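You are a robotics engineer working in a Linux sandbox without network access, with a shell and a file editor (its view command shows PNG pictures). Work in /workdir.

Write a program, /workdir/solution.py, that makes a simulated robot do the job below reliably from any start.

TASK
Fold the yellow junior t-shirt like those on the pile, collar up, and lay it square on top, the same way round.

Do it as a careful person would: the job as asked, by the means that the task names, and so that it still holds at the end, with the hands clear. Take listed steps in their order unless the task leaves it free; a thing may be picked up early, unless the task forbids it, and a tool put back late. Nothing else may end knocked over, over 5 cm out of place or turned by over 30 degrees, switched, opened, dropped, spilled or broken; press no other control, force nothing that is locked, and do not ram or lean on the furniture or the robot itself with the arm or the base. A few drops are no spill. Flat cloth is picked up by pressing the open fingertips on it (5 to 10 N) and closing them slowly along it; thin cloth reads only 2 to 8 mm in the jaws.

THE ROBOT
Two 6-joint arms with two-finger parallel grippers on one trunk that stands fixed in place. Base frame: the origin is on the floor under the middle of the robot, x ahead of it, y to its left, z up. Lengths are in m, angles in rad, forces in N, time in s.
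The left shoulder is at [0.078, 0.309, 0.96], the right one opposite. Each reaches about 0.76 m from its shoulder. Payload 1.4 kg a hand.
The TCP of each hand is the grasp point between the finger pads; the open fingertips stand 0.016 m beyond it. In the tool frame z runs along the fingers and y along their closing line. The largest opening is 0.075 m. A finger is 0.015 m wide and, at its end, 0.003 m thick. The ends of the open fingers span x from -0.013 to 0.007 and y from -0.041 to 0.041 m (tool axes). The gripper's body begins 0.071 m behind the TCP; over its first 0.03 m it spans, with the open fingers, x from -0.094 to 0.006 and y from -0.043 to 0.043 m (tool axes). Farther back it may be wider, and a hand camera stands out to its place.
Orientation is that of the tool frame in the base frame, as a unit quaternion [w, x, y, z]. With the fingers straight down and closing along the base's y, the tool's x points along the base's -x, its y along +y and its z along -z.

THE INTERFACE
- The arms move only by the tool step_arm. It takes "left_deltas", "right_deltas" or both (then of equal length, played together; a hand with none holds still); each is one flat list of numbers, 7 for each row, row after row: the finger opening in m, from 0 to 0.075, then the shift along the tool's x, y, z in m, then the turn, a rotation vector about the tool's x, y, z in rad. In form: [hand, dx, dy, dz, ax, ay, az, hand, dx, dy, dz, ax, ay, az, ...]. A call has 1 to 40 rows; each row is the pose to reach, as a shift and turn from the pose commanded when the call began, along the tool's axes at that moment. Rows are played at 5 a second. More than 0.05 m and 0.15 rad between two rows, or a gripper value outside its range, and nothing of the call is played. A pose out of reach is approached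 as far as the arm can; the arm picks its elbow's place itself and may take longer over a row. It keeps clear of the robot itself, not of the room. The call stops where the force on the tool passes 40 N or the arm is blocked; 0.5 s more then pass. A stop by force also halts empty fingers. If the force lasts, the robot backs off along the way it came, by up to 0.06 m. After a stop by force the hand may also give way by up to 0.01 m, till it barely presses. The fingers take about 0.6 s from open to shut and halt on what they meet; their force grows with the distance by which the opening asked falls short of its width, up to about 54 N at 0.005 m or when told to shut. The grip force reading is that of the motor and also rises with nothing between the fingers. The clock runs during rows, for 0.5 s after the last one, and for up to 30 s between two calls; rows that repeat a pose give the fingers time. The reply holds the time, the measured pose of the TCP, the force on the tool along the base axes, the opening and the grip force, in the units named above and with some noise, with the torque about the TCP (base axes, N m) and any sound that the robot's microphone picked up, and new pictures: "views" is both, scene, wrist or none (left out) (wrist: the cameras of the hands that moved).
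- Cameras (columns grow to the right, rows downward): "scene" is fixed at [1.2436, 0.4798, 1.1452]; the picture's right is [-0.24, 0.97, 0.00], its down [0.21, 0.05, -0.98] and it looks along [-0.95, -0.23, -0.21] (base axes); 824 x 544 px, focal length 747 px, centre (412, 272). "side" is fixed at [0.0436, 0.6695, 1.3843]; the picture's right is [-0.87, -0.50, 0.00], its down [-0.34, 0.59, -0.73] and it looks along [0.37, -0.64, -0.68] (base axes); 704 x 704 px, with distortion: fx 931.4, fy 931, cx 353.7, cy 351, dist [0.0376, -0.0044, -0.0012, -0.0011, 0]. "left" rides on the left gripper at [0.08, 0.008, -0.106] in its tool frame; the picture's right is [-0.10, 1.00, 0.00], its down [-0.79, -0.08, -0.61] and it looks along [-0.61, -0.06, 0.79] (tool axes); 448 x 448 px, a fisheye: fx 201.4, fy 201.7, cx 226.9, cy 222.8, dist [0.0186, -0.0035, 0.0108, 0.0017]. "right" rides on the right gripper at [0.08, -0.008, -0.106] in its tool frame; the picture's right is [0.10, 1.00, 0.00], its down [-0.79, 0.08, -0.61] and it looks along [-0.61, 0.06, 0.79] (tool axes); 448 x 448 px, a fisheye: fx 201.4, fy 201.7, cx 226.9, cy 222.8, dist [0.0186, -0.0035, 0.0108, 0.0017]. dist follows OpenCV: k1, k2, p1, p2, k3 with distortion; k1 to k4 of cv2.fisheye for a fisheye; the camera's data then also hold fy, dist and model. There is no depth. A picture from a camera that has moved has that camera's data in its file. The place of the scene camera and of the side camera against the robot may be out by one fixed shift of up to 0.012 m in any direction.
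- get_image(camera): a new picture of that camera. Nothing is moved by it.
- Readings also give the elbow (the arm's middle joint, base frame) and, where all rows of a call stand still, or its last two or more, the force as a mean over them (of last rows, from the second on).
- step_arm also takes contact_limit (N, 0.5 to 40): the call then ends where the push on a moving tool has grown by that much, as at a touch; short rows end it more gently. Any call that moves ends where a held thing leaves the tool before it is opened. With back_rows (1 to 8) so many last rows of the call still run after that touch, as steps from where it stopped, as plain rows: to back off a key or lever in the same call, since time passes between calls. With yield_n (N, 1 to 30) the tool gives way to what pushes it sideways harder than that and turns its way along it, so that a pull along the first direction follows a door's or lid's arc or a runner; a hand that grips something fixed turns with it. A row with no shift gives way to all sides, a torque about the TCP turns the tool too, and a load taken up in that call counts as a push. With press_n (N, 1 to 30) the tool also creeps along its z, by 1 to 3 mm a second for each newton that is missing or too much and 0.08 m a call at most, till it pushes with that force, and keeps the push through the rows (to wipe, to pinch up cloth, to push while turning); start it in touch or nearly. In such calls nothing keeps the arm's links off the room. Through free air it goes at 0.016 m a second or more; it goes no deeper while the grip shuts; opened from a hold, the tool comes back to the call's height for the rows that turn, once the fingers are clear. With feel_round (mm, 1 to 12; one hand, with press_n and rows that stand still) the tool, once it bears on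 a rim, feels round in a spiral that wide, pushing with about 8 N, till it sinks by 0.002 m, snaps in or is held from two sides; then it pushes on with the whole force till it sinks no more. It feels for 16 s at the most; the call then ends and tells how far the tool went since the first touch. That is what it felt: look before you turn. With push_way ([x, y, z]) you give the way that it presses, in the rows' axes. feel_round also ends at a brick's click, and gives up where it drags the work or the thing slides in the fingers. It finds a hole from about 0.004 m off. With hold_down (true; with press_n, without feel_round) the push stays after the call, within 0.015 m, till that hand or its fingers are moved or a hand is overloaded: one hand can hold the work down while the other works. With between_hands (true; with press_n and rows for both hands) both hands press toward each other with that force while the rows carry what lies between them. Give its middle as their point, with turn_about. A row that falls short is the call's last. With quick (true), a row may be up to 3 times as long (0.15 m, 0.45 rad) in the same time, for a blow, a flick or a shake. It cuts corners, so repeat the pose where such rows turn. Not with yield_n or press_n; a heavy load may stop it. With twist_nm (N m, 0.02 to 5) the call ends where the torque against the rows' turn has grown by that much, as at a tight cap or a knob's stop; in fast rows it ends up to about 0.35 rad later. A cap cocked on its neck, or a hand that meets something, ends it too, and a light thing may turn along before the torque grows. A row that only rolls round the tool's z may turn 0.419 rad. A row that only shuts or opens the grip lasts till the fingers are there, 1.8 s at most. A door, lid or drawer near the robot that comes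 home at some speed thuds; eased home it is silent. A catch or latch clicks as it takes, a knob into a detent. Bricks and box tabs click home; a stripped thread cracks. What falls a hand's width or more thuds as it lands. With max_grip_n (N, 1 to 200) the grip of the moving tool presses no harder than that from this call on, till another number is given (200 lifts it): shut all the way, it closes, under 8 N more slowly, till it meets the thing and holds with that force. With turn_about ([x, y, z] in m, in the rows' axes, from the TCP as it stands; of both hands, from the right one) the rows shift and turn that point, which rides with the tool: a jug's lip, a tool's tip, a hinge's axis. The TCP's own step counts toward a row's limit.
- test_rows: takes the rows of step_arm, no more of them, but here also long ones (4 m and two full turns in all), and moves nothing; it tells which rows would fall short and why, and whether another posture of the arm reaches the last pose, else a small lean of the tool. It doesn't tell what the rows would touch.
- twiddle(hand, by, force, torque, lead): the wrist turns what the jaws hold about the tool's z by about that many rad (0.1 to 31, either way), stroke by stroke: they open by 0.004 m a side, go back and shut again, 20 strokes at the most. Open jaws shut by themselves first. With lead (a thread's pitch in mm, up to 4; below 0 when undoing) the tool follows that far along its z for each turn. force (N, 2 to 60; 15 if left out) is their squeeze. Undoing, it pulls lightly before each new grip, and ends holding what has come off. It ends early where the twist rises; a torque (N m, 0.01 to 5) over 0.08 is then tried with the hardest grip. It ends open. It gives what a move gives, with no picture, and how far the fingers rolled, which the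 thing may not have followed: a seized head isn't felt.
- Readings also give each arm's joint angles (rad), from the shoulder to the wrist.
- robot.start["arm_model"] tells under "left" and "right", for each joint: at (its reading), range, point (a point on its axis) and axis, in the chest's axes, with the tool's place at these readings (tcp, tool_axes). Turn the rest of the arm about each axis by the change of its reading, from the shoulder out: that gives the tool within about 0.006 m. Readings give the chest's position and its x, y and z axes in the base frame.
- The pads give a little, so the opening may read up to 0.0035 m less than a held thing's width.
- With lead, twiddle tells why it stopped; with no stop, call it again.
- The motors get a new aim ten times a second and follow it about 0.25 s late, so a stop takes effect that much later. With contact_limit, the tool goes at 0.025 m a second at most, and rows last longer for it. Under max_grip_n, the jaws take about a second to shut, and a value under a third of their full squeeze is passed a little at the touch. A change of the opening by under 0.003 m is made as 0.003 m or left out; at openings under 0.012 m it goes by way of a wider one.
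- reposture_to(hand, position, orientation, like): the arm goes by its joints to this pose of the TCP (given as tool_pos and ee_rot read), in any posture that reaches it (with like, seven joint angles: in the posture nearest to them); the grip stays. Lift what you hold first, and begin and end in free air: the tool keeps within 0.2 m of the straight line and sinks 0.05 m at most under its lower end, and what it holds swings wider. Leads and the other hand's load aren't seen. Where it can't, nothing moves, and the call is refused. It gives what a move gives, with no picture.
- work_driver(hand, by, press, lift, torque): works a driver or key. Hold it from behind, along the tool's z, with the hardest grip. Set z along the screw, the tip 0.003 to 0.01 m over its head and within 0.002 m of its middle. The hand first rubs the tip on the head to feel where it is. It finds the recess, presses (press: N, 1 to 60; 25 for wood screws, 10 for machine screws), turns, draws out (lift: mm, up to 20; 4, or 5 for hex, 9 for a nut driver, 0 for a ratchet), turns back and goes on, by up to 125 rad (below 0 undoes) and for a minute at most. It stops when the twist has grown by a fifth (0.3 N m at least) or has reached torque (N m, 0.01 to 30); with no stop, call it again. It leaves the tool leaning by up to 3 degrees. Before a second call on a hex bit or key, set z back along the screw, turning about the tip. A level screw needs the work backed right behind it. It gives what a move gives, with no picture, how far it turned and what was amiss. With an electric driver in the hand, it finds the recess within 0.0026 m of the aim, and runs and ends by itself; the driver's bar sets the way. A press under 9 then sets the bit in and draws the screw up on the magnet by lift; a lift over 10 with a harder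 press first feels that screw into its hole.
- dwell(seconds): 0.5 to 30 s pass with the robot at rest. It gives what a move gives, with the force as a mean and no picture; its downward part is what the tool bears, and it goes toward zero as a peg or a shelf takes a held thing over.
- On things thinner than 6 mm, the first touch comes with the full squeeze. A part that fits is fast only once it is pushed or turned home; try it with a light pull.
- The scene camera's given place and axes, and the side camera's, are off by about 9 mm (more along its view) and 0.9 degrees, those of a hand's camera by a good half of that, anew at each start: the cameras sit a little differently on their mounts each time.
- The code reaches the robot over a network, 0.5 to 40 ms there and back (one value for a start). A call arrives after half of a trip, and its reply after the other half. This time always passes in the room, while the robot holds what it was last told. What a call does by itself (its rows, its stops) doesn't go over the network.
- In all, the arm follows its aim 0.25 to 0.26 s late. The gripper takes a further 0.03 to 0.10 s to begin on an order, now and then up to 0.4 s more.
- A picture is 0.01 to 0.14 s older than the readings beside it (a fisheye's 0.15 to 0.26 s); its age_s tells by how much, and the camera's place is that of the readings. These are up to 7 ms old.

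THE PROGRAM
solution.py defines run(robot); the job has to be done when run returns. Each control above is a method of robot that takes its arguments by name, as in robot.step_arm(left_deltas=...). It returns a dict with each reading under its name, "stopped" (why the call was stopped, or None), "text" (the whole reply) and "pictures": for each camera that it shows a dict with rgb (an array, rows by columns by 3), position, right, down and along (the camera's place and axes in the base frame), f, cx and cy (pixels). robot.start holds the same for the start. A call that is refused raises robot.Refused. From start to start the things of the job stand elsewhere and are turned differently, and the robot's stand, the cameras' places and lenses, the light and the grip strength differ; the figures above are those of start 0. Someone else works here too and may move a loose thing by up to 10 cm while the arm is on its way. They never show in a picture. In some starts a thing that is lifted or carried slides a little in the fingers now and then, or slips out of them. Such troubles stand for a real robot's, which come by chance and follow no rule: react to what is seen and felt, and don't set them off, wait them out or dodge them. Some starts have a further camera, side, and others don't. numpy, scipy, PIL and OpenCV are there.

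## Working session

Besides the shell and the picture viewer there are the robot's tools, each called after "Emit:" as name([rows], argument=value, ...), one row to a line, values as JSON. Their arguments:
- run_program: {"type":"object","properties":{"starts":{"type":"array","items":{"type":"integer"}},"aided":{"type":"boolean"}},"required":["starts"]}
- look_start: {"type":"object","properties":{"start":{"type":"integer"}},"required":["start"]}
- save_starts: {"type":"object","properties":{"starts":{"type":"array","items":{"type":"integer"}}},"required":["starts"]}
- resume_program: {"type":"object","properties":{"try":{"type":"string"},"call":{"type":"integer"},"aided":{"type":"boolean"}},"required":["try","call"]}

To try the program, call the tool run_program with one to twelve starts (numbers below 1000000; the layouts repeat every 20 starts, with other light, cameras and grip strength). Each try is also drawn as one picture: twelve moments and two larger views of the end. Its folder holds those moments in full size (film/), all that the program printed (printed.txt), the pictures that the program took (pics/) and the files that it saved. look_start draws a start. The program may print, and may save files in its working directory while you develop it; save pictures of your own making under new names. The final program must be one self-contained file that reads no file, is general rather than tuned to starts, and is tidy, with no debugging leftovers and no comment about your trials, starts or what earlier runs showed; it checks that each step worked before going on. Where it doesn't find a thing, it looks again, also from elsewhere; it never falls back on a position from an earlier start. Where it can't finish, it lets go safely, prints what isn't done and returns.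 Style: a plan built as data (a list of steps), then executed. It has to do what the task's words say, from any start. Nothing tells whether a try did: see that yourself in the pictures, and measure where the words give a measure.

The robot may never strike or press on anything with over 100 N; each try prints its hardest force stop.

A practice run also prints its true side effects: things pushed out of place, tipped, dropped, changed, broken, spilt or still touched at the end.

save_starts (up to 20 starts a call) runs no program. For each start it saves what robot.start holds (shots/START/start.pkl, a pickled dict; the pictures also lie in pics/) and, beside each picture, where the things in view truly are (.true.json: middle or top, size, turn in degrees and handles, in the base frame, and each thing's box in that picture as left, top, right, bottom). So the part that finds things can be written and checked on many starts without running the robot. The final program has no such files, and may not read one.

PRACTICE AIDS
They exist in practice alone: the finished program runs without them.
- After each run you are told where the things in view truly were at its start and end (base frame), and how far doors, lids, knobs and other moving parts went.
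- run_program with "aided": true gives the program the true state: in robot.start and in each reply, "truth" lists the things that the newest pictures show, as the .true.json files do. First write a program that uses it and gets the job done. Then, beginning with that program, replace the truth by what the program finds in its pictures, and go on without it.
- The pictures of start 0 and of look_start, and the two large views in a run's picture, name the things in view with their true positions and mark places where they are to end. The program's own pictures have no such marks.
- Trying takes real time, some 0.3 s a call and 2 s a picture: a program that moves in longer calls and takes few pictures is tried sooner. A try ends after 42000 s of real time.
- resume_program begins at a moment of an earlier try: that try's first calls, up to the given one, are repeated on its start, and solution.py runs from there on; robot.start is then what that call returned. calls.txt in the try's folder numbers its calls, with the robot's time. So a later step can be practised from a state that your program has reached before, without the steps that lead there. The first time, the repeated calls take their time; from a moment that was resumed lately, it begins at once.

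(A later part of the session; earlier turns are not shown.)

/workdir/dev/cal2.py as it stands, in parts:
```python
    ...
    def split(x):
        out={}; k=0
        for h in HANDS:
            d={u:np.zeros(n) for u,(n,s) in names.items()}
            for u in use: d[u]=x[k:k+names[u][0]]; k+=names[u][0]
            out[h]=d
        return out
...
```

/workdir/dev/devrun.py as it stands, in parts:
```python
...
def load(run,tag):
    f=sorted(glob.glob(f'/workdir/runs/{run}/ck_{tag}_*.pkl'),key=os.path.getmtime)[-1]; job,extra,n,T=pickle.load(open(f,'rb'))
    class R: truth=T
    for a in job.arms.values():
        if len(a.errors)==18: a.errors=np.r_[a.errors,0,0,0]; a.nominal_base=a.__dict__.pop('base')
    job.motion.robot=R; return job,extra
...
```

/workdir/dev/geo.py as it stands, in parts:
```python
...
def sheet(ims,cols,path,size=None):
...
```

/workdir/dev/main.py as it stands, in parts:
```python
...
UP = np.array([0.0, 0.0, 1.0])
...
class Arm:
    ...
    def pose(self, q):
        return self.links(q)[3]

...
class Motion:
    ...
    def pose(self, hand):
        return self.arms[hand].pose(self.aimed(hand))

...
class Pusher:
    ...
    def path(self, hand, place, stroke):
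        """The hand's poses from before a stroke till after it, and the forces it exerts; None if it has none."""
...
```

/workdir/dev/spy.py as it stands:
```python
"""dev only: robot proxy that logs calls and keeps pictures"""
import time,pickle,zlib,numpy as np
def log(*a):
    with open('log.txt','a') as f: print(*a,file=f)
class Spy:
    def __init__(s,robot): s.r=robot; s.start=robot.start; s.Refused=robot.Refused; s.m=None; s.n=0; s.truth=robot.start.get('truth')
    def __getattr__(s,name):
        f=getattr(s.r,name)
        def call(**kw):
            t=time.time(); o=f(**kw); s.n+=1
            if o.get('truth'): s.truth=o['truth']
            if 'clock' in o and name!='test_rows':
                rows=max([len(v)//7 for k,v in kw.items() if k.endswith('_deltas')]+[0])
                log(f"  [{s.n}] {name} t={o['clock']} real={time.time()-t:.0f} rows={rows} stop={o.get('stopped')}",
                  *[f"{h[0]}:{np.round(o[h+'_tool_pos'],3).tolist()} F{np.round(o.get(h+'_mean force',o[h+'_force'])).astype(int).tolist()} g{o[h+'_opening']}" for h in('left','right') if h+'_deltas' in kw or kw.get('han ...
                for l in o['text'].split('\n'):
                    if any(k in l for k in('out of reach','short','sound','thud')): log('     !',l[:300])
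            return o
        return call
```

```bash
cd /workdir; for s in 278 260 264 266; do echo "== $s"; grep -E ">>|sites|stroke|drag|half|edge|took|CK|flat" runs/108_start$s/log.txt | cut -c1-260 | head -70; done; cat dev/devrun.py
```

```text
== 278
>> survey
   sites Place(middle=array([0.44, 0.13, 0.  ]), heading=np.float64(0.9599310885968813)) Place(middle=array([ 0.58, -0.2 ,  0.  ]), heading=np.float64(1.7453292519943295)) None
>> room_to_spread
>> open_out
== CK heap call 11 t=61.5
   took [0.0042, 0.0044]
== CK hang2 call 23 t=85.2
>> spread
== CK hem call 29 t=105.3
   took [0.0033, 0.0031]
== CK hang4 call 37 t=120.1
>> room_to_fold
   stroke left Stroke(face=np.int64(2), side=np.float64(-0.042), distance=np.float64(0.073)) Place(middle=array([ 0.625, -0.201,  0.   ]), heading=np.float64(1.724201466658783))
>> SETBACK Setback('the pile is not where it should be')
>> room_to_fold
>> SETBACK Setback('the pile is not where it should be')
>> room_to_fold
>> SETBACK Setback('the pile is not where it should be')
>> return_pile
   stroke right Stroke(face=np.int64(0), side=np.float64(0.03599999999999999), distance=np.float64(0.073)) Place(middle=array([ 0.637, -0.128,  0.   ]), heading=np.float64(1.2800959603069046))
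>> done
== 260
>> survey
   sites Place(middle=array([ 0.545, -0.02 ,  0.   ]), heading=np.float64(0.7853981633974483)) Place(middle=array([0.4, 0.3, 0. ]), heading=np.float64(1.7453292519943295)) Place(middle=array([0.42, 0.58, 0.  ]), heading=np.float64(0.2617993877991494))
>> room_to_spread
   stroke left Stroke(face=np.int64(0), side=np.float64(0.047999999999999994), distance=np.float64(0.095)) Place(middle=array([0.619, 0.217, 0.   ]), heading=np.float64(0.2081399587919167))
   stroke right Stroke(face=np.int64(1), side=np.float64(0.049777777777777775), distance=np.float64(0.039999999999999994)) Place(middle=array([0.627, 0.258, 0.   ]), heading=np.float64(-0.09861979903932028))
   stroke left Stroke(face=np.int64(1), side=np.float64(-0.021333333333333336), distance=np.float64(0.095)) Place(middle=array([0.627, 0.353, 0.   ]), heading=np.float64(0.17331573626155056))
   stroke left Stroke(face=np.int64(1), side=np.float64(0.007111111111111114), distance=np.float64(0.062)) Place(middle=array([0.606, 0.414, 0.   ]), heading=np.float64(0.25153116943798165))
   stroke left Stroke(face=np.int64(1), side=np.float64(-0.021333333333333336), distance=np.float64(0.073)) Place(middle=array([0.579, 0.487, 0.   ]), heading=np.float64(0.49831865592632124))
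   stroke left Stroke(face=np.int64(1), side=np.float64(0.0), distance=np.float64(0.062)) Place(middle=array([0.54 , 0.539, 0.   ]), heading=np.float64(0.620881304506117))
   stroke left Stroke(face=np.int64(1), side=np.float64(-0.021333333333333336), distance=np.float64(0.062)) Place(middle=array([0.493, 0.588, 0.   ]), heading=np.float64(0.8626209582738253))
   stroke left Stroke(face=np.int64(1), side=np.float64(0.064), distance=np.float64(0.051000000000000004)) Place(middle=array([0.464, 0.622, 0.   ]), heading=np.float64(0.3900428431818278))
   stroke left Stroke(face=np.int64(3), side=np.float64(0.02133333333333333), distance=np.float64(0.018)) Place(middle=array([0.473, 0.605, 0.   ]), heading=np.float64(0.2892305865716096))
>> SETBACK Setback('the pile is not where it should be')
>> room_to_spread
    drag left 0.04472135954999579 12.000000000000018
    dragged 11.0 [-0.036 -0.013 -0.003]
>> open_out
== CK heap call 179 t=322.2
   took [0.0042, 0.0151]
== CK drawn call 188 t=342.0
   took [0.0036, 0.0028]
== CK hang3 call 201 t=365.9
>> spread
== CK hem call 207 t=387.8
   took [0.0031, 0.0039]
== CK hang5 call 216 t=403.0
>> room_to_fold
>> fold_in_half
== CK print call 223 t=427.0
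   flat Place(middle=array([0.557, 0.19 , 0.   ]), heading=np.float64(-0.06276308329160943)) [-0.151  0.165] 1.0 0.123208
   took [0.0031, 0.002]
== CK hang7 call 232 t=442.7
>> fetch_pile
   stroke left Stroke(face=np.int64(3), side=np.float64(0.02133333333333333), distance=np.float64(0.095)) Place(middle=array([0.45 , 0.501, 0.   ]), heading=np.float64(-0.08142115246908943))
   stroke left Stroke(face=np.int64(3), side=np.float64(-0.04977777777777778), distance=np.float64(0.095)) Place(middle=array([0.457, 0.417, 0.   ]), heading=np.float64(0.5116165672853812))
   stroke left Stroke(face=np.int64(1), side=np.float64(-0.064), distance=np.float64(0.073)) Place(middle=array([0.401, 0.479, 0.   ]), heading=np.float64(1.2530418385837745))
   stroke left Stroke(face=np.int64(2), side=np.float64(-0.030000000000000002), distance=np.float64(0.084)) Place(middle=array([0.395, 0.399, 0.   ]), heading=np.float64(1.6546443606324521))
   stroke left Stroke(face=np.int64(2), side=np.float64(-0.006000000000000003), distance=np.float64(0.095)) Place(middle=array([0.405, 0.312, 0.   ]), heading=np.float64(1.6904204299529522))
   stroke left Stroke(face=np.int64(2), side=np.float64(-0.036000000000000004), distance=np.float64(0.018)) Place(middle=array([0.404, 0.3  , 0.   ]), heading=np.float64(1.7406641876232947))
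>> fold_onto_pile
== CK print call 330 t=636.9
   half Place(middle=array([ 0.532, -0.02 ,  0.   ]), heading=np.float64(0.8438206422924037)) -0.08001688332906925 0.11849457170225444 (np.float64(-0.08326315727318931), np.float64(0.11849457170225444)) 1.0
   edge -0.069 aside -0.018
   took [0.0028, 0.0064]
>> SETBACK Setback('a hand got too little cloth')
>> fold_onto_pile
== CK print call 344 t=686.1
   half Place(middle=array([ 0.494, -0.028,  0.   ]), heading=np.float64(0.9788059276668903)) -0.056125632081331325 0.12085584973356434 (np.float64(-0.07671775535691847), np.float64(0.12085584973356434)) 1.0
   edge -0.038 aside -0.032
   took [0.0, 0.0067]
>> SETBACK Setback('a hand got too little cloth')
>> fold_onto_pile
>> SETBACK Setback('the loose shirt is not in sight')
>> fold_onto_pile
>> SETBACK Setback('the loose shirt is not in sight')
>> return_pile
   stroke left Stroke(face=np.int64(2), side=np.float64(0.054), distance=np.float64(0.051000000000000004)) Place(middle=array([0.404, 0.257, 0.   ]), heading=np.float64(1.2432793214296434))
   stroke right Stroke(face=np.int64(0), side=np.float64(0.041999999999999996), distance=np.float64(0.051000000000000004)) Place(middle=array([0.428, 0.309, 0.   ]), heading=np.float64(0.9352393168448057))
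   stroke left Stroke(face=np.int64(3), side=np.float64(0.056888888888888885), distance=np.float64(0.073)) Place(middle=array([0.479, 0.254, 0.   ]), heading=np.float64(0.27816242611171993))
   stroke left Stroke(face=np.int64(3), side=np.float64(-0.04977777777777778), distance=np.float64(0.095)) Place(middle=array([0.527, 0.17 , 0.   ]), heading=np.float64(0.9431662822659261))
   stroke left Stroke(face=np.int64(3), side=np.float64(0.007111111111111114), distance=np.float64(0.018)) Place(middle=array([0.539, 0.175, 0.   ]), heading=np.float64(0.9559795171162316))
>> done
== 264
>> survey
   sites Place(middle=array([0.405, 0.16 , 0.   ]), heading=np.float64(1.1344640137963142)) Place(middle=array([ 0.58, -0.14,  0.  ]), heading=np.float64(1.7453292519943295)) None
>> room_to_spread
>> open_out
== CK heap call 11 t=56.9
   took [0.0036, 0.0044]
== CK hang2 call 23 t=77.9
>> spread
== CK hem call 32 t=101.7
   took [0.0021, 0.0034]
== CK hang4 call 41 t=117.6
>> room_to_fold
    drag right 0.06500000000000002 32.0
    dragged 8.0 [-0.06   0.013 -0.01 ]
    drag right 0.048416513974943357 32.0
    dragged 15.0 [-0.052 -0.006 -0.008]
   stroke right Stroke(face=np.int64(0), side=np.float64(-0.054), distance=np.float64(0.018)) Place(middle=array([ 0.602, -0.074,  0.   ]), heading=np.float64(1.0507771172714224))
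   stroke left Stroke(face=np.int64(2), side=np.float64(-0.054), distance=np.float64(0.073)) Place(middle=array([ 0.581, -0.136,  0.   ]), heading=np.float64(1.7022499690971529))
   stroke left Stroke(face=np.int64(2), side=np.float64(-0.042), distance=np.float64(0.028999999999999998)) Place(middle=array([ 0.596, -0.144,  0.   ]), heading=np.float64(1.7237938006387972))
>> fold_in_half
== CK print call 140 t=281.8
   flat Place(middle=array([0.554, 0.251, 0.   ]), heading=np.float64(-0.2617239841290617)) [-0.157  0.158] 1.0 0.13577999999999998
   took [0.0021, 0.0018]
== CK hang6 call 150 t=299.6
>> fetch_pile
>> fold_onto_pile
== CK print call 159 t=326.6
   half Place(middle=array([0.432, 0.21 , 0.   ]), heading=np.float64(1.1488588822182628)) -0.125513264445323 0.11141870034087518 (np.float64(-0.125513264445323), np.float64(0.11141870034087518)) 1.0
   edge -0.122 aside -0.003
   took [0.0059, 0.007]
== CK hang8 call 166 t=346.5
>> pat_down
== CK laid call 172 t=362.4
== CK laid call 189 t=402.2
== CK laid call 206 t=442.0
>> return_pile
   stroke right Stroke(face=np.int64(0), side=np.float64(0.006000000000000003), distance=np.float64(0.073)) Place(middle=array([ 0.603, -0.067,  0.   ]), heading=np.float64(1.5351929363364134))
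   stroke left Stroke(face=np.int64(3), side=np.float64(0.056888888888888885), distance=np.float64(0.073)) Place(middle=array([ 0.681, -0.088,  0.   ]), heading=np.float64(0.8883249589280593))
   stroke right Stroke(face=np.int64(0), side=np.float64(-0.036000000000000004), distance=np.float64(0.018)) Place(middle=array([ 0.688, -0.078,  0.   ]), heading=np.float64(0.8830732530614533))
>> done
== 266
>> survey
   sites Place(middle=array([0.44, 0.13, 0.  ]), heading=np.float64(0.9599310885968813)) Place(middle=array([ 0.58, -0.16,  0.  ]), heading=np.float64(1.7453292519943295)) None
>> room_to_spread
>> open_out
== CK heap call 11 t=61.4
   took [0.0034, 0.004]
== CK hang2 call 23 t=85.2
>> spread
== CK hem call 29 t=104.3
   took [0.0021, 0.0021]
== CK hang4 call 39 t=121.2
>> room_to_fold
    drag left 0.05 36.00000000000001
    dragged 4.0 [-0.037 -0.032 -0.011]
    drag left 0.06500000000000002 36.00000000000001
    dragged 4.0 [-0.06  -0.04  -0.013]
    drag right 0.06500000000000002 36.00000000000002
    dragged 8.0 [-0.056 -0.029 -0.014]
   stroke left Stroke(face=np.int64(2), side=np.float64(-0.054), distance=np.float64(0.051000000000000004)) Place(middle=array([ 0.543, -0.1  ,  0.   ]), heading=np.float64(1.341476724753521))
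   stroke right Stroke(face=np.int64(3), side=np.float64(-0.007111111111111114), distance=np.float64(0.039999999999999994)) Place(middle=array([ 0.585, -0.106,  0.   ]), heading=np.float64(1.3983087867635993))
   stroke left Stroke(face=np.int64(2), side=np.float64(-0.047999999999999994), distance=np.float64(0.051000000000000004)) Place(middle=array([ 0.573, -0.156,  0.   ]), heading=np.float64(1.7909369121621128))
>> fold_in_half
== CK print call 144 t=295.9
   flat Place(middle=array([0.56, 0.25, 0.  ]), heading=np.float64(-0.2795681976545018)) [-0.155  0.161] 1.0 0.13167199999999998
   took [0.0022, 0.0027]
== CK hang6 call 152 t=310.9
>> fetch_pile
>> fold_onto_pile
== CK print call 161 t=342.1
   half Place(middle=array([0.482, 0.189, 0.   ]), heading=np.float64(0.9707826289534074)) -0.13087891707104374 0.1066956069422578 (np.float64(-0.13087891707104374), np.float64(0.1066956069422578)) 1.0
   edge -0.130 aside -0.005
   took [0.0057, 0.006]
== CK hang8 call 168 t=362.6
>> pat_down
== CK laid call 174 t=379.0
== CK laid call 188 t=413.1
== CK laid call 196 t=436.3
>> return_pile
   stroke right Stroke(face=np.int64(0), side=np.float64(0.011999999999999993), distance=np.float64(0.095)) Place(middle=array([ 0.562, -0.062,  0.   ]), heading=np.float64(1.6550076210466558))
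   stroke left Stroke(face=np.int64(3), side=np.float64(0.028444444444444442), distance=np.float64(0.062)) Place(middle=array([ 0.628, -0.062,  0.   ]), heading=np.float64(1.3747386638875514))
   stroke right Stroke(face=np.int64(0), side=np.float64(0.047999999999999994), distance=np.float64(0.095)) Place(middle=array([0.686, 0.002, 0.   ]), heading=np.float64(0.5723022219617478))
>> done
"""dev only: checkpoints and logging around the job"""
import sys,os,glob,pickle,copyreg,time,traceback; sys.path.insert(0,'/workdir/dev')
import main
from main import *
from spy import Spy,log
np.set_printoptions(precision=3,suppress=True,linewidth=200)
def P(p): return '(%.3f %.3f %.0f)'%(*p.middle[:2],np.degrees(wrap(p.heading)))
def truth(job):
    T=job.motion.robot.truth or []
    sh=[t for t in T if t['name'].startswith('yellow')]; pl=sorted([t for t in T if t['name'].startswith('folded')],key=lambda t:-t['centre'][2])
    return (sh[0] if sh else None),(Place(at(pl[0]['centre'],0),rad(pl[0]['yaw']+90)) if pl else None)
class Pk(pickle.Pickler):
    def __init__(s,f,keep): super().__init__(f); s.keep=keep
    def reducer_override(s,o):
        if isinstance(o,Spy): return (type(None),())
        if isinstance(o,View) and not any(o is k for k in s.keep): return (copyreg._reconstructor,(View,object,None),{k:v for k,v in o.__dict__.items() if k not in('rgb','clear','yellow','red','green')})
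        return NotImplemented
def key(r): return '%.1f_%.3f_%.3f'%(r['clock'],r['left_tool_pos'][0],r['right_tool_pos'][1])
def save(job,tag,extra=None,keep=8):
    r=job.motion.reply; job.motion.reply={k:v for k,v in r.items() if k!='pictures'}
    with open(f'ck_{tag}_{key(r)}.pkl','wb') as f: Pk(f,job.calibration.views[-keep:]).dump((job,extra,job.motion.robot.n,job.motion.robot.truth))
    job.motion.reply=r; log(f'== CK {tag} call {job.motion.robot.n} t={r["clock"]}')
def start(robot):
    spy=Spy(robot)
    if robot.start['clock']==0: return Job(spy),None
    s=os.getcwd().split('_start')[1]; c=[]
    for f in glob.glob(f'/workdir/runs/*_start{s}/ck_*.pkl'):
        t,x,y=map(float,f[:-4].split('_')[-3:]); c.append((abs(t-robot.start['clock'])*.002+abs(x-robot.start['left_tool_pos'][0])+abs(y-robot.start['right_tool_pos'][1]),-os.path.getmtime(f),f))
    d,_,f=min(c); job,extra,spy.n,_=pickle.load(open(f,'rb')); log('resumed',f,d)
    job.motion.robot=spy; job.motion.reply=robot.start
    return job,extra
def load(run,tag):
    f=sorted(glob.glob(f'/workdir/runs/{run}/ck_{tag}_*.pkl'),key=os.path.getmtime)[-1]; job,extra,n,T=pickle.load(open(f,'rb'))
    class R: truth=T
    for a in job.arms.values():
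        if len(a.errors)==18: a.errors=np.r_[a.errors,0,0,0]; a.nominal_base=a.__dict__.pop('base')
    job.motion.robot=R; return job,extra
def L(job): return [(*t['centre'][:2],(t['yaw']+270)%360-180) for t in sorted([t for t in job.motion.robot.truth if t['name'].startswith('folded')],key=lambda t:-t['centre'][2])]
def layers(job): return ' '.join('(%.3f %.3f %.0f)'%l for l in L(job))

def brief(job):
    sh,_=truth(job)
    return 'open %.2f hem %s sleeves %s neck %s'%(sh['lies_open'],*[np.array(sh['own_corners'])[k:k+2].tolist() for k in(0,2)],sh['neck'])+' corners %s top %s'%(sh['corners'],sh['top_z']) if sh else '-'
def hook(job,tag):
    if tag=='hang': job.motion.robot.get_image(camera='scene'); job.motion.robot.get_image(camera='right')
    elif tag=='setback': job.motion.robot.get_image(camera='scene'); return
    elif tag=='pushed': log('  pile',P(job.pile),'true',layers(job)); return
    else: log('  truth',brief(job),'pile',P(job.pile),layers(job))
    job.count=getattr(job,'count',0)+1; save(job,tag+(str(job.count) if tag=='hang' else ''),keep=4)
Job.log=Motion.log=staticmethod(log); Job.hook=hook

def steps(job,*names):
    try:
        for n in names: log('>>',n); getattr(job,n)()
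        log('>> done')
    except Exception as e:
        log('>> FAILED',repr(e),traceback.format_exc()[-600:])
    import resource; log('mem',resource.getrusage(0).ru_maxrss//1024,'cpu',round(time.process_time()))
def number(): return int(os.getcwd().split('_start')[1].split('_')[0])

def go(job,first=0):
    job.__dict__.setdefault('failures',0)
    try: execute(job,first); log('>> done')
    except Exception as e: log('>> CRASH',repr(e),traceback.format_exc()[-900:])
    log('  final',brief(job),layers(job))

def snap(m):
    for c in HANDS: m.robot.get_image(camera=c)
def closeups():
    take,lg=Job.take,Motion.let_go
    def take2(s,*a,**k): take(s,*a,**k); snap(s.motion)
    def let_go(m,hands,*a): snap(m); lg(m,hands,*a); snap(m)
    Job.take=take2; Motion.let_go=let_go

def lay(job,path,film=False,speed=.11,width=.16,lean=20,**kw):
    """from the 'hang' checkpoint of the last fold"""
    m=job.motion; mid=(m.pose('left').tip+m.pose('right').tip)/2; u=unit(job.pile.heading)
    goal=Place(job.pile.middle+((mid-job.pile.middle)@u)*u,job.pile.heading)
    W=[waypoints(Laying(width,lean,PILE_TOP,[p[:3]],(0,0),0),crosswise(Place(goal.middle+(p[3] if len(p)>3 else 0)*u,goal.heading)))[0] for p in path]
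    for part in ([[w] for w in W] if film else [W]):
        job.carry(part,speed=speed,exact=True,**kw)
        if film:
            m.robot.get_image(camera='scene')
            log('   at',*[np.round((m.arms[h].pose(m.reached(h)).tip-at(job.pile.middle,PILE_TOP))@turn(2,job.pile.heading-np.pi/2),3) for h in HANDS],*[np.round(np.degrees(np.arcsin(m.pose(h).frame[:,2]@unit(job.pile.heading-np.pi/2)))) for h in HANDS])
    m.let_go(HANDS,.025); job.middle,job.top_print=job.pile.middle,(np.zeros(3),0.); job.inspect()
def runno(): return int(os.path.basename(os.getcwd()).split('_')[0])
def report(m,paths):
    for h,(p,f) in paths.items():
        w=bearing(p.tip[1]-p.tip[0]); T=[t for t in m.trace if t[0]==h]; e=np.array([t[1]-t[2] for t in T])
        W=bearing(np.array([f[max(1,min(k,5))] for k in range(7)])) if len(paths)==1 else np.full(7,w)
        ends=Pusher.FINGERTIPS@p.frame[3].T; lead=ends[(ends@unit(W[3])).argmax()]; z=p.frame[3][:,2]; I=lambda v:np.round(np.asarray(v)).astype(int).tolist()
        log('    how',dict(z=I(e[:6,2]*1e3),al=I((e*unit(W)).sum(1)[:6]*1e3),lead=I((lead[2]-ends[:,2].min())*1e3),tilt=I(np.degrees(np.arctan2(z@unit(W[3]),-z[2]))),lean=I(np.degrees(np.arctan2(z@unit(W[3]+np.pi/2),-z[2]))),cam=I(np.degrees(wrap(bearing(-p.frame[3][:,0]*-1)-W[3]))),end=I(T[5][1][:2]*1e3)))
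Motion.report=report

def lay2(job,path=None,film=False,speed=.11,back=0.,**kw):
    """from the 'hang' checkpoint of the last fold, with the stops after the first"""
    m=job.motion; mid=(m.pose('left').tip+m.pose('right').tip)/2; u=unit(job.pile.heading)
    goal=Place(job.pile.middle+((mid-job.pile.middle)@u-.005-back)*u,job.pile.heading)
    W=waypoints(ON_PILE._replace(path=path or ON_PILE.path[1:],**kw),crosswise(goal))
    for part in ([[w] for w in W] if film else [W]):
        job.carry(part,speed=speed,exact=True)
        if film:
            m.robot.get_image(camera=film)
            log('   at',*[np.round((m.arms[h].pose(m.reached(h)).tip-at(job.pile.middle,PILE_TOP))@turn(2,job.pile.heading-np.pi/2),3) for h in HANDS],*[np.round(np.degrees(np.arcsin(m.pose(h).frame[:,2]@unit(job.pile.heading-np.pi/2)))) for h in HANDS])
    m.let_go(HANDS,.025); job.middle,job.top_print=job.pile.middle,(np.zeros(3),0.); job.inspect()
```

```bash
cd /workdir/dev; cat lays.py; cat hang.py; cat judge.py; cat t_w4.py; cat t_w.py; cat film2.py; ls ../runs/108_start264 ../runs/108_start264/pics | head -100; df -h /workdir | tail -1
```

```text
#!/usr/bin/env python3
"""lays.py size RUN..: top view, an oblique view and the relief of lays"""
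from devrun import *
from geo import sheet
from laid import top,rel
ims=[]
for r in sys.argv[2:]:
 for d in sorted(glob.glob(f'/workdir/runs/{int(r):03d}_start*') if '_' not in r else ['/workdir/runs/'+r]):
  job,_=load(os.path.basename(d),'laid'); sh,pl=truth(job); V=sorted(job.calibration.views[-4:],key=lambda v:length(at(v.position-job.middle,0)))
  im,px=top(V[0],pl,.825,.16); box=np.array([px(p) for p in pile_points(pl)[[0,2,8,6]]])
  cv2.polylines(im,[box],True,(255,0,255),1); cv2.putText(im,os.path.basename(d).replace('_start','/'),(5,18),0,.6,(255,255,255),2); ims.append(im)
  v=min(V,key=lambda v:(v.position-pl.middle)@unit(pl.heading+np.pi/2-.6)); c=v.pixels(at(pl.middle,.8)); ims.append(cv2.resize(cv2.getRectSubPix(v.rgb,(230,230),tuple(map(float,c))),(400,400),interpolation=cv2.INTER_CUBIC))
  plot=Plot(pl.middle,.16,.002); plot.points=(plot.points-plot.middle)[::-1,::-1]@turn(2,pl.heading).T+plot.middle; H=relief(V,plot)-PILE_TOP
  im=cv2.resize(cv2.applyColorMap(np.clip((H+.016)/.07*255,0,255).astype('u1'),cv2.COLORMAP_TURBO)[...,::-1],(400,400),interpolation=cv2.INTER_NEAREST); cv2.polylines(im,[box],True,(255,255,255),1); ims.append(im)
  print(os.path.basename(d),'mid',rel(sh['centre'],pl),'neck',rel(sh['neck'],pl),'corners',[rel(p,pl) for p in sh['corners']],'top',sh['top_z'])
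sheet(ims,6,'/workdir/v/s.png',int(sys.argv[1]))
#!/usr/bin/env python3
"""hang.py size RUN [index]: scene picture of the last (or index-th) hang"""
from devrun import *
from geo import sheet,Image
import json
ims=[]; k=int(sys.argv[3]) if len(sys.argv)>3 else -1
for d in sorted(glob.glob(f'/workdir/runs/{int(sys.argv[2]):03d}_start*')):
    if not glob.glob(d+'/ck_hang*.pkl'): continue
    cks=sorted(glob.glob(d+'/ck_hang*.pkl'),key=os.path.getmtime); job,_,n,_=pickle.load(open(cks[k],'rb')); m=job.motion
    calls=[l for l in open(d+'/log.txt') if 'CK hang' in l or 'SETBACK' in l]
    idx=[i for i,l in enumerate(calls) if 'CK hang' in l][k]
    f=sorted(glob.glob(d+'/pics/*scene.png'))[1:][idx]
    c=json.load(open(f[:-4]+'.json')); v=(m.pose('left').tip+m.pose('right').tip)/2-.11*UP-c['position']; z=v@c['along']; px=(c['cx']+c['f']*(v@c['right'])/z,c['cy']+c['f']*(v@c['down'])/z); n=int(c['f']*.42/z)
    im=cv2.resize(cv2.getRectSubPix(np.array(Image.open(f).convert('RGB')),(n,n),px),(400,400),interpolation=cv2.INTER_CUBIC)
    cv2.putText(im,d.split('start')[1],(5,18),0,.6,(255,0,0),2); ims.append(im)
sheet(ims,4,'/workdir/v/s.png',int(sys.argv[1]))
#!/usr/bin/env python3
"""judge.py size RUN [starts]: top view (collar up, box = size of a pile shirt) from the last pictures that show the print"""
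import sys,os,glob,types
from main import *
import geo
def view(f):
    c=geo.load(f); v=View.__new__(View); v.rgb=c['rgb']; v.position=np.array(c['position'])
    v.lens=Lens(c,Pose(np.zeros(3),np.eye(3))); v.axes=v.lens.mount.frame; v.clear=v.lens.clear>0; v.yellow,v.red,v.green=v.colours(); return v
ims=[]; Z=.826; n=400; R=.16; K=int(os.environ.get('K',1))
for d in sorted(glob.glob(f'/workdir/runs/{int(sys.argv[2]):03d}_start*')):
    s=d.split('start')[1]
    if sys.argv[3:] and s not in sys.argv[3:]: continue
    C=[]
    for f in sorted(glob.glob(d+'/pics/*_[lr]*.png'))[::-1][:int(os.environ.get('N',14))]:
        v=view(f); S=prints([v],Z,(.5,-.2),.6)
        if not S: continue
        p=place_of(S[:1],Z); a=np.linspace(R,-R,n); g=np.stack(np.meshgrid(a,a,[0.],indexing='ij'),-1)[:,:,0]@turn(2,p.heading).T+at(p.middle,Z)
        clear=v.sample(v.clear,g)[40:-40,60:-60].mean(); C.append((length(at(v.position-p.middle,0))+3*(1-clear),f,v,g))
    for _,f,v,g in sorted(C,key=lambda c:c[0])[:K]:
        m=ndimage.binary_opening(v.sample(v.yellow,g)>.5,disc(3)); L,_=ndimage.label(m); m=L==L[n//2,n//2]
        (cx,cy),(w,h),an=cv2.minAreaRect(np.argwhere(m)[:,::-1].astype('f4'))
        if abs(an)>45: w,h,an=h,w,an-90*np.sign(an)
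        px=2*R/(n-1); M=cv2.getRotationMatrix2D((cx,cy),an,1); M[:,2]+=[n/2-cx,n/2-cy]
        im=cv2.warpAffine(v.sample(v.rgb,g).astype('u1'),M,(n,n)); b=(HALF[::-1]/px).astype(int)
        cv2.rectangle(im,tuple((n//2-b).tolist()),tuple((n//2+b).tolist()),(255,0,255),1)
        cv2.putText(im,'%s %dx%d'%(s,h*px*1e3,w*px*1e3),(5,18),0,.6,(255,255,255),2); ims.append(im)
geo.sheet(ims,4,'/workdir/v/s.png',int(sys.argv[1]))
from t_plan import *
for n in map(int,sys.argv[1:]):
    arms,T,pile,sh=get(n); m=M(arms)
    pu=Pusher(arms,T,pile,Pusher.LADEN); po=Pusher(arms,T,pile,Pusher.BARE,outward=True); A,B=folding_sites(m,T,po,pu)
    path=waypoints(ON_PILE,crosswise(Place(B.middle-.013*unit(B.heading),B.heading))); o=[]
    for k in (0,3,4,8):
        q,c=m.choose(path[k],straight=True); o.append('%d: %.1f '%(k,c)+' '.join('%s%.0f/%.3f'%(h[0],np.degrees(np.arcsin(arms[h].pose(q[h]).frame[:,2]@unit(B.heading-np.pi/2))),arms[h].solve(*arms[h].pose(q[h]))[1]) for h in HANDS))
    print(n,P(pile),'A',P(A),'B',P(B),'out %.1f back %.1f'%(po.or_dragged(select(B,None))[0],pu.remaining(select(B,None))[0]),' | '.join(o),flush=True)
from t_plan import *
def hull(points,margin):
    points=np.array(points); W=unit(rad(np.arange(0,360,30))); return Obstacle(Outline(points[(points@W.T).argmax(0)]),.03,60)
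def plan(arms,T,pile,sh,tag):
    m=M(arms); t=time.time()
    pu=Pusher(arms,T,pile,Pusher.LADEN); po=Pusher(arms,T,pile,Pusher.BARE,outward=True); A,B=folding_sites(m,T,po,pu); W=waiting_site(m,T,po,A,B)
    S1,c1=spreading_site(m,T,[W or pile],BY_SLEEVES); S2,c2=spreading_site(m,T,[W or pile,W or B],BY_HEM)
    print(f'{tag} pile {P(pile)} W {W and P(W)} S1 {P(S1)} {c1:.1f} S2 {P(S2)} {c2:.1f} A {P(A)} ov {overlap(IN_HALF,A,B):.3f} B {P(B)} {time.time()-t:.0f}s',flush=True)
    p=pile
    for goal,ob in ([(W,hull(sh['corners'],.02))] if W else [])+[(B,Obstacle(Outline(rectangle(A,-.12,.08,.19)) if W else Outline(rectangle(S2,0,.4,.18)),.01,10))]:
        t=time.time(); b=Pusher(arms,T,goal,Pusher.BARE,ob); g=b.drag_goal(p); d=g-p.middle; o,p=sim(b,p._replace(middle=g)); print('    drag',d[:2],o,'%.0fs'%(time.time()-t),*[P(v) for v in b.visited if W])
    print('    back',sim(pu,p)[0],flush=True)
if __name__=='__main__':
  for s in sys.argv[1:]:
    n,*d=s.split(':'); arms,T,pile,sh=get(int(n))
    if d:
        v=np.array([*eval(d[0]),0]); T.edges[:,2]-=T.edges[:,:2]@v[:2]; pile=pile._replace(middle=pile.middle+v); sh['corners']=np.array(sh['corners'])+v
    plan(arms,T,pile,sh,s)
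#!/usr/bin/env python3
"""film2.py size RUN..: right wrist film of a lay, top view and relief"""
from devrun import *
from geo import sheet,Image
from laid import top,rel
ims=[]
for r in sys.argv[2:]:
  d=glob.glob(f'/workdir/runs/{int(r):03d}_start*')[0]; job,_=load(os.path.basename(d),'laid'); sh,pl=truth(job); V=sorted(job.calibration.views[-4:],key=lambda v:length(at(v.position-job.middle,0)))
  F=sorted(glob.glob(d+'/pics/*right.png'))[-10:-2]
  for k in (1,3,4,5): ims.append(cv2.resize(np.array(Image.open(F[k]).convert('RGB'))[40:330,158:448],(400,400),interpolation=cv2.INTER_CUBIC) if len(F)>5 else np.zeros((400,400,3),"u1"))
  im,px=top(V[0],pl,.825,.16); box=np.array([px(p) for p in pile_points(pl)[[0,2,8,6]]])
  cv2.polylines(im,[box],True,(255,0,255),1); cv2.putText(im,r,(5,18),0,.6,(255,255,255),2); ims.append(im)
  plot=Plot(pl.middle,.16,.002); plot.points=(plot.points-plot.middle)[::-1,::-1]@turn(2,pl.heading).T+plot.middle; H=relief(V,plot)-PILE_TOP
  im=cv2.resize(cv2.applyColorMap(np.clip((H+.016)/.07*255,0,255).astype('u1'),cv2.COLORMAP_TURBO)[...,::-1],(400,400),interpolation=cv2.INTER_NEAREST); cv2.polylines(im,[box],True,(255,255,255),1); ims.append(im)
  print(r,'mid',rel(sh['centre'],pl),'neck',rel(sh['neck'],pl),'corners',[rel(p,pl) for p in sh['corners']],'top',sh['top_z'])
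sheet(ims,6,'/workdir/v/s.png',int(sys.argv[1]))
../runs/108_start264:
calls.txt
ck_hang2_77.9_0.345_0.044.pkl
ck_hang4_117.6_0.546_0.103.pkl
ck_hang6_299.6_0.336_0.238.pkl
ck_hang8_346.5_0.530_-0.229.pkl
ck_heap_56.9_0.454_0.039.pkl
ck_hem_101.7_0.392_0.082.pkl
ck_laid_362.4_0.466_-0.204.pkl
ck_laid_402.2_0.465_-0.203.pkl
ck_laid_442.0_0.466_-0.205.pkl
ck_print_281.8_0.401_0.152.pkl
ck_print_326.6_0.420_0.094.pkl
film
film.png
log.txt
pics
printed.txt
solution.py

../runs/108_start264/pics:
000_left.json
000_left.png
000_right.json
000_right.png
000_scene.json
000_scene.png
000_side.json
000_side.png
001_left.json
001_left.png
001_right.json
001_right.png
002_left.json
002_left.png
002_right.json
002_right.png
004_left.json
004_left.png
004_right.json
004_right.png
005_left.json
005_left.png
005_right.json
005_right.png
007_left.json
007_left.png
007_right.json
007_right.png
008_left.json
008_left.png
008_right.json
008_right.png
010_left.json
010_left.png
010_right.json
010_right.png
011_left.json
011_left.png
011_right.json
011_right.png
013_left.json
013_left.png
013_right.json
013_right.png
014_left.json
014_left.png
014_right.json
014_right.png
016_left.json
016_left.png
016_right.json
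016_right.png
031_scene.json
031_scene.png
032_right.json
032_right.png
042_left.json
042_left.png
042_right.json
042_right.png
044_left.json
044_left.png
044_right.json
044_right.png
055_scene.json
055_scene.png
056_right.json
056_right.png
062_left.json
062_left.png
062_right.json
062_right.png
064_left.json
064_left.png
064_right.json
064_right.png
065_left.json
065_left.png
065_right.json
/dev/vda        252G   33G   50G  40% /
```

```bash
cd /workdir/dev; rm -f ../v/s.png; python3 lays.py 300 108_start264 108_start266 107_start244 107_start246 107_start258 108_start242; cp ../v/s.png ../v/a.png; cat > hang2.py <<'EOF'
#!/usr/bin/env python3
"""hang2.py size rundir..: scene + right pictures at last hang"""
from devrun import *
from geo import sheet,Image
import json
ims=[]
for r in sys.argv[2:]:
    d='/workdir/runs/'+r
    cks=sorted(glob.glob(d+'/ck_hang*.pkl'),key=os.path.getmtime); job,_,n,_=pickle.load(open(cks[-1],'rb')); m=job.motion
    calls=[l for l in open(d+'/log.txt') if 'CK hang' in l or 'SETBACK' in l]
    idx=[i for i,l in enumerate(calls) if 'CK hang' in l][-1]
    f=sorted(glob.glob(d+'/pics/*scene.png'))[1:][idx]
    c=json.load(open(f[:-4]+'.json')); v=(m.pose('left').tip+m.pose('right').tip)/2-.11*UP-c['position']; z=v@c['along']; px=(c['cx']+c['f']*(v@c['right'])/z,c['cy']+c['f']*(v@c['down'])/z); n=int(c['f']*.42/z)
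    im=cv2.resize(cv2.getRectSubPix(np.array(Image.open(f).convert('RGB')),(n,n),px),(400,400),interpolation=cv2.INTER_CUBIC)
    cv2.putText(im,d.split('start')[1],(5,18),0,.6,(255,0,0),2); ims.append(im)
    k=int(os.path.basename(f)[:3]); g=d+'/pics/%03d_right.png'%(k+1)
    ims.append(cv2.resize(np.array(Image.open(g).convert('RGB')),(400,400)) if os.path.exists(g) else np.zeros((400,400,3),'u1'))
sheet(ims,6,'/workdir/v/s.png',int(sys.argv[1]))
EOF
python3 hang2.py 300 108_start264 108_start266 108_start242 108_start245 108_start248 108_start249 107_start244 107_start246 107_start258
```

```text
108_start264 mid [-9, -7, 12] neck [112, -5, 2] corners [[95, 100, 9], [-112, 87, 17], [-72, -112, 17], [91, -110, 3]] top 0.842
108_start266 mid [-12, -6, 14] neck [108, -19, 2] corners [[104, 87, 9], [-103, 90, 30], [-112, -81, 26], [92, -105, 1]] top 0.845
107_start244 mid [-10, -8, 12] neck [115, -3, 2] corners [[106, 93, 5], [-112, 90, 37], [-110, -93, 9], [95, -108, 9]] top 0.84
107_start246 mid [-6, -9, 11] neck [113, -5, 4] corners [[104, 94, 14], [-97, 89, 26], [-112, -117, 13], [101, -111, 7]] top 0.842
107_start258 mid [-9, -5, 11] neck [112, 11, 2] corners [[100, 105, 14], [-111, 87, 12], [-114, -105, 23], [102, -105, 7]] top 0.834
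108_start242 mid [-18, -1, 11] neck [104, 7, 2] corners [[90, 103, 14], [-115, 89, 20], [-119, -90, 17], [90, -103, 11]] top 0.831
```

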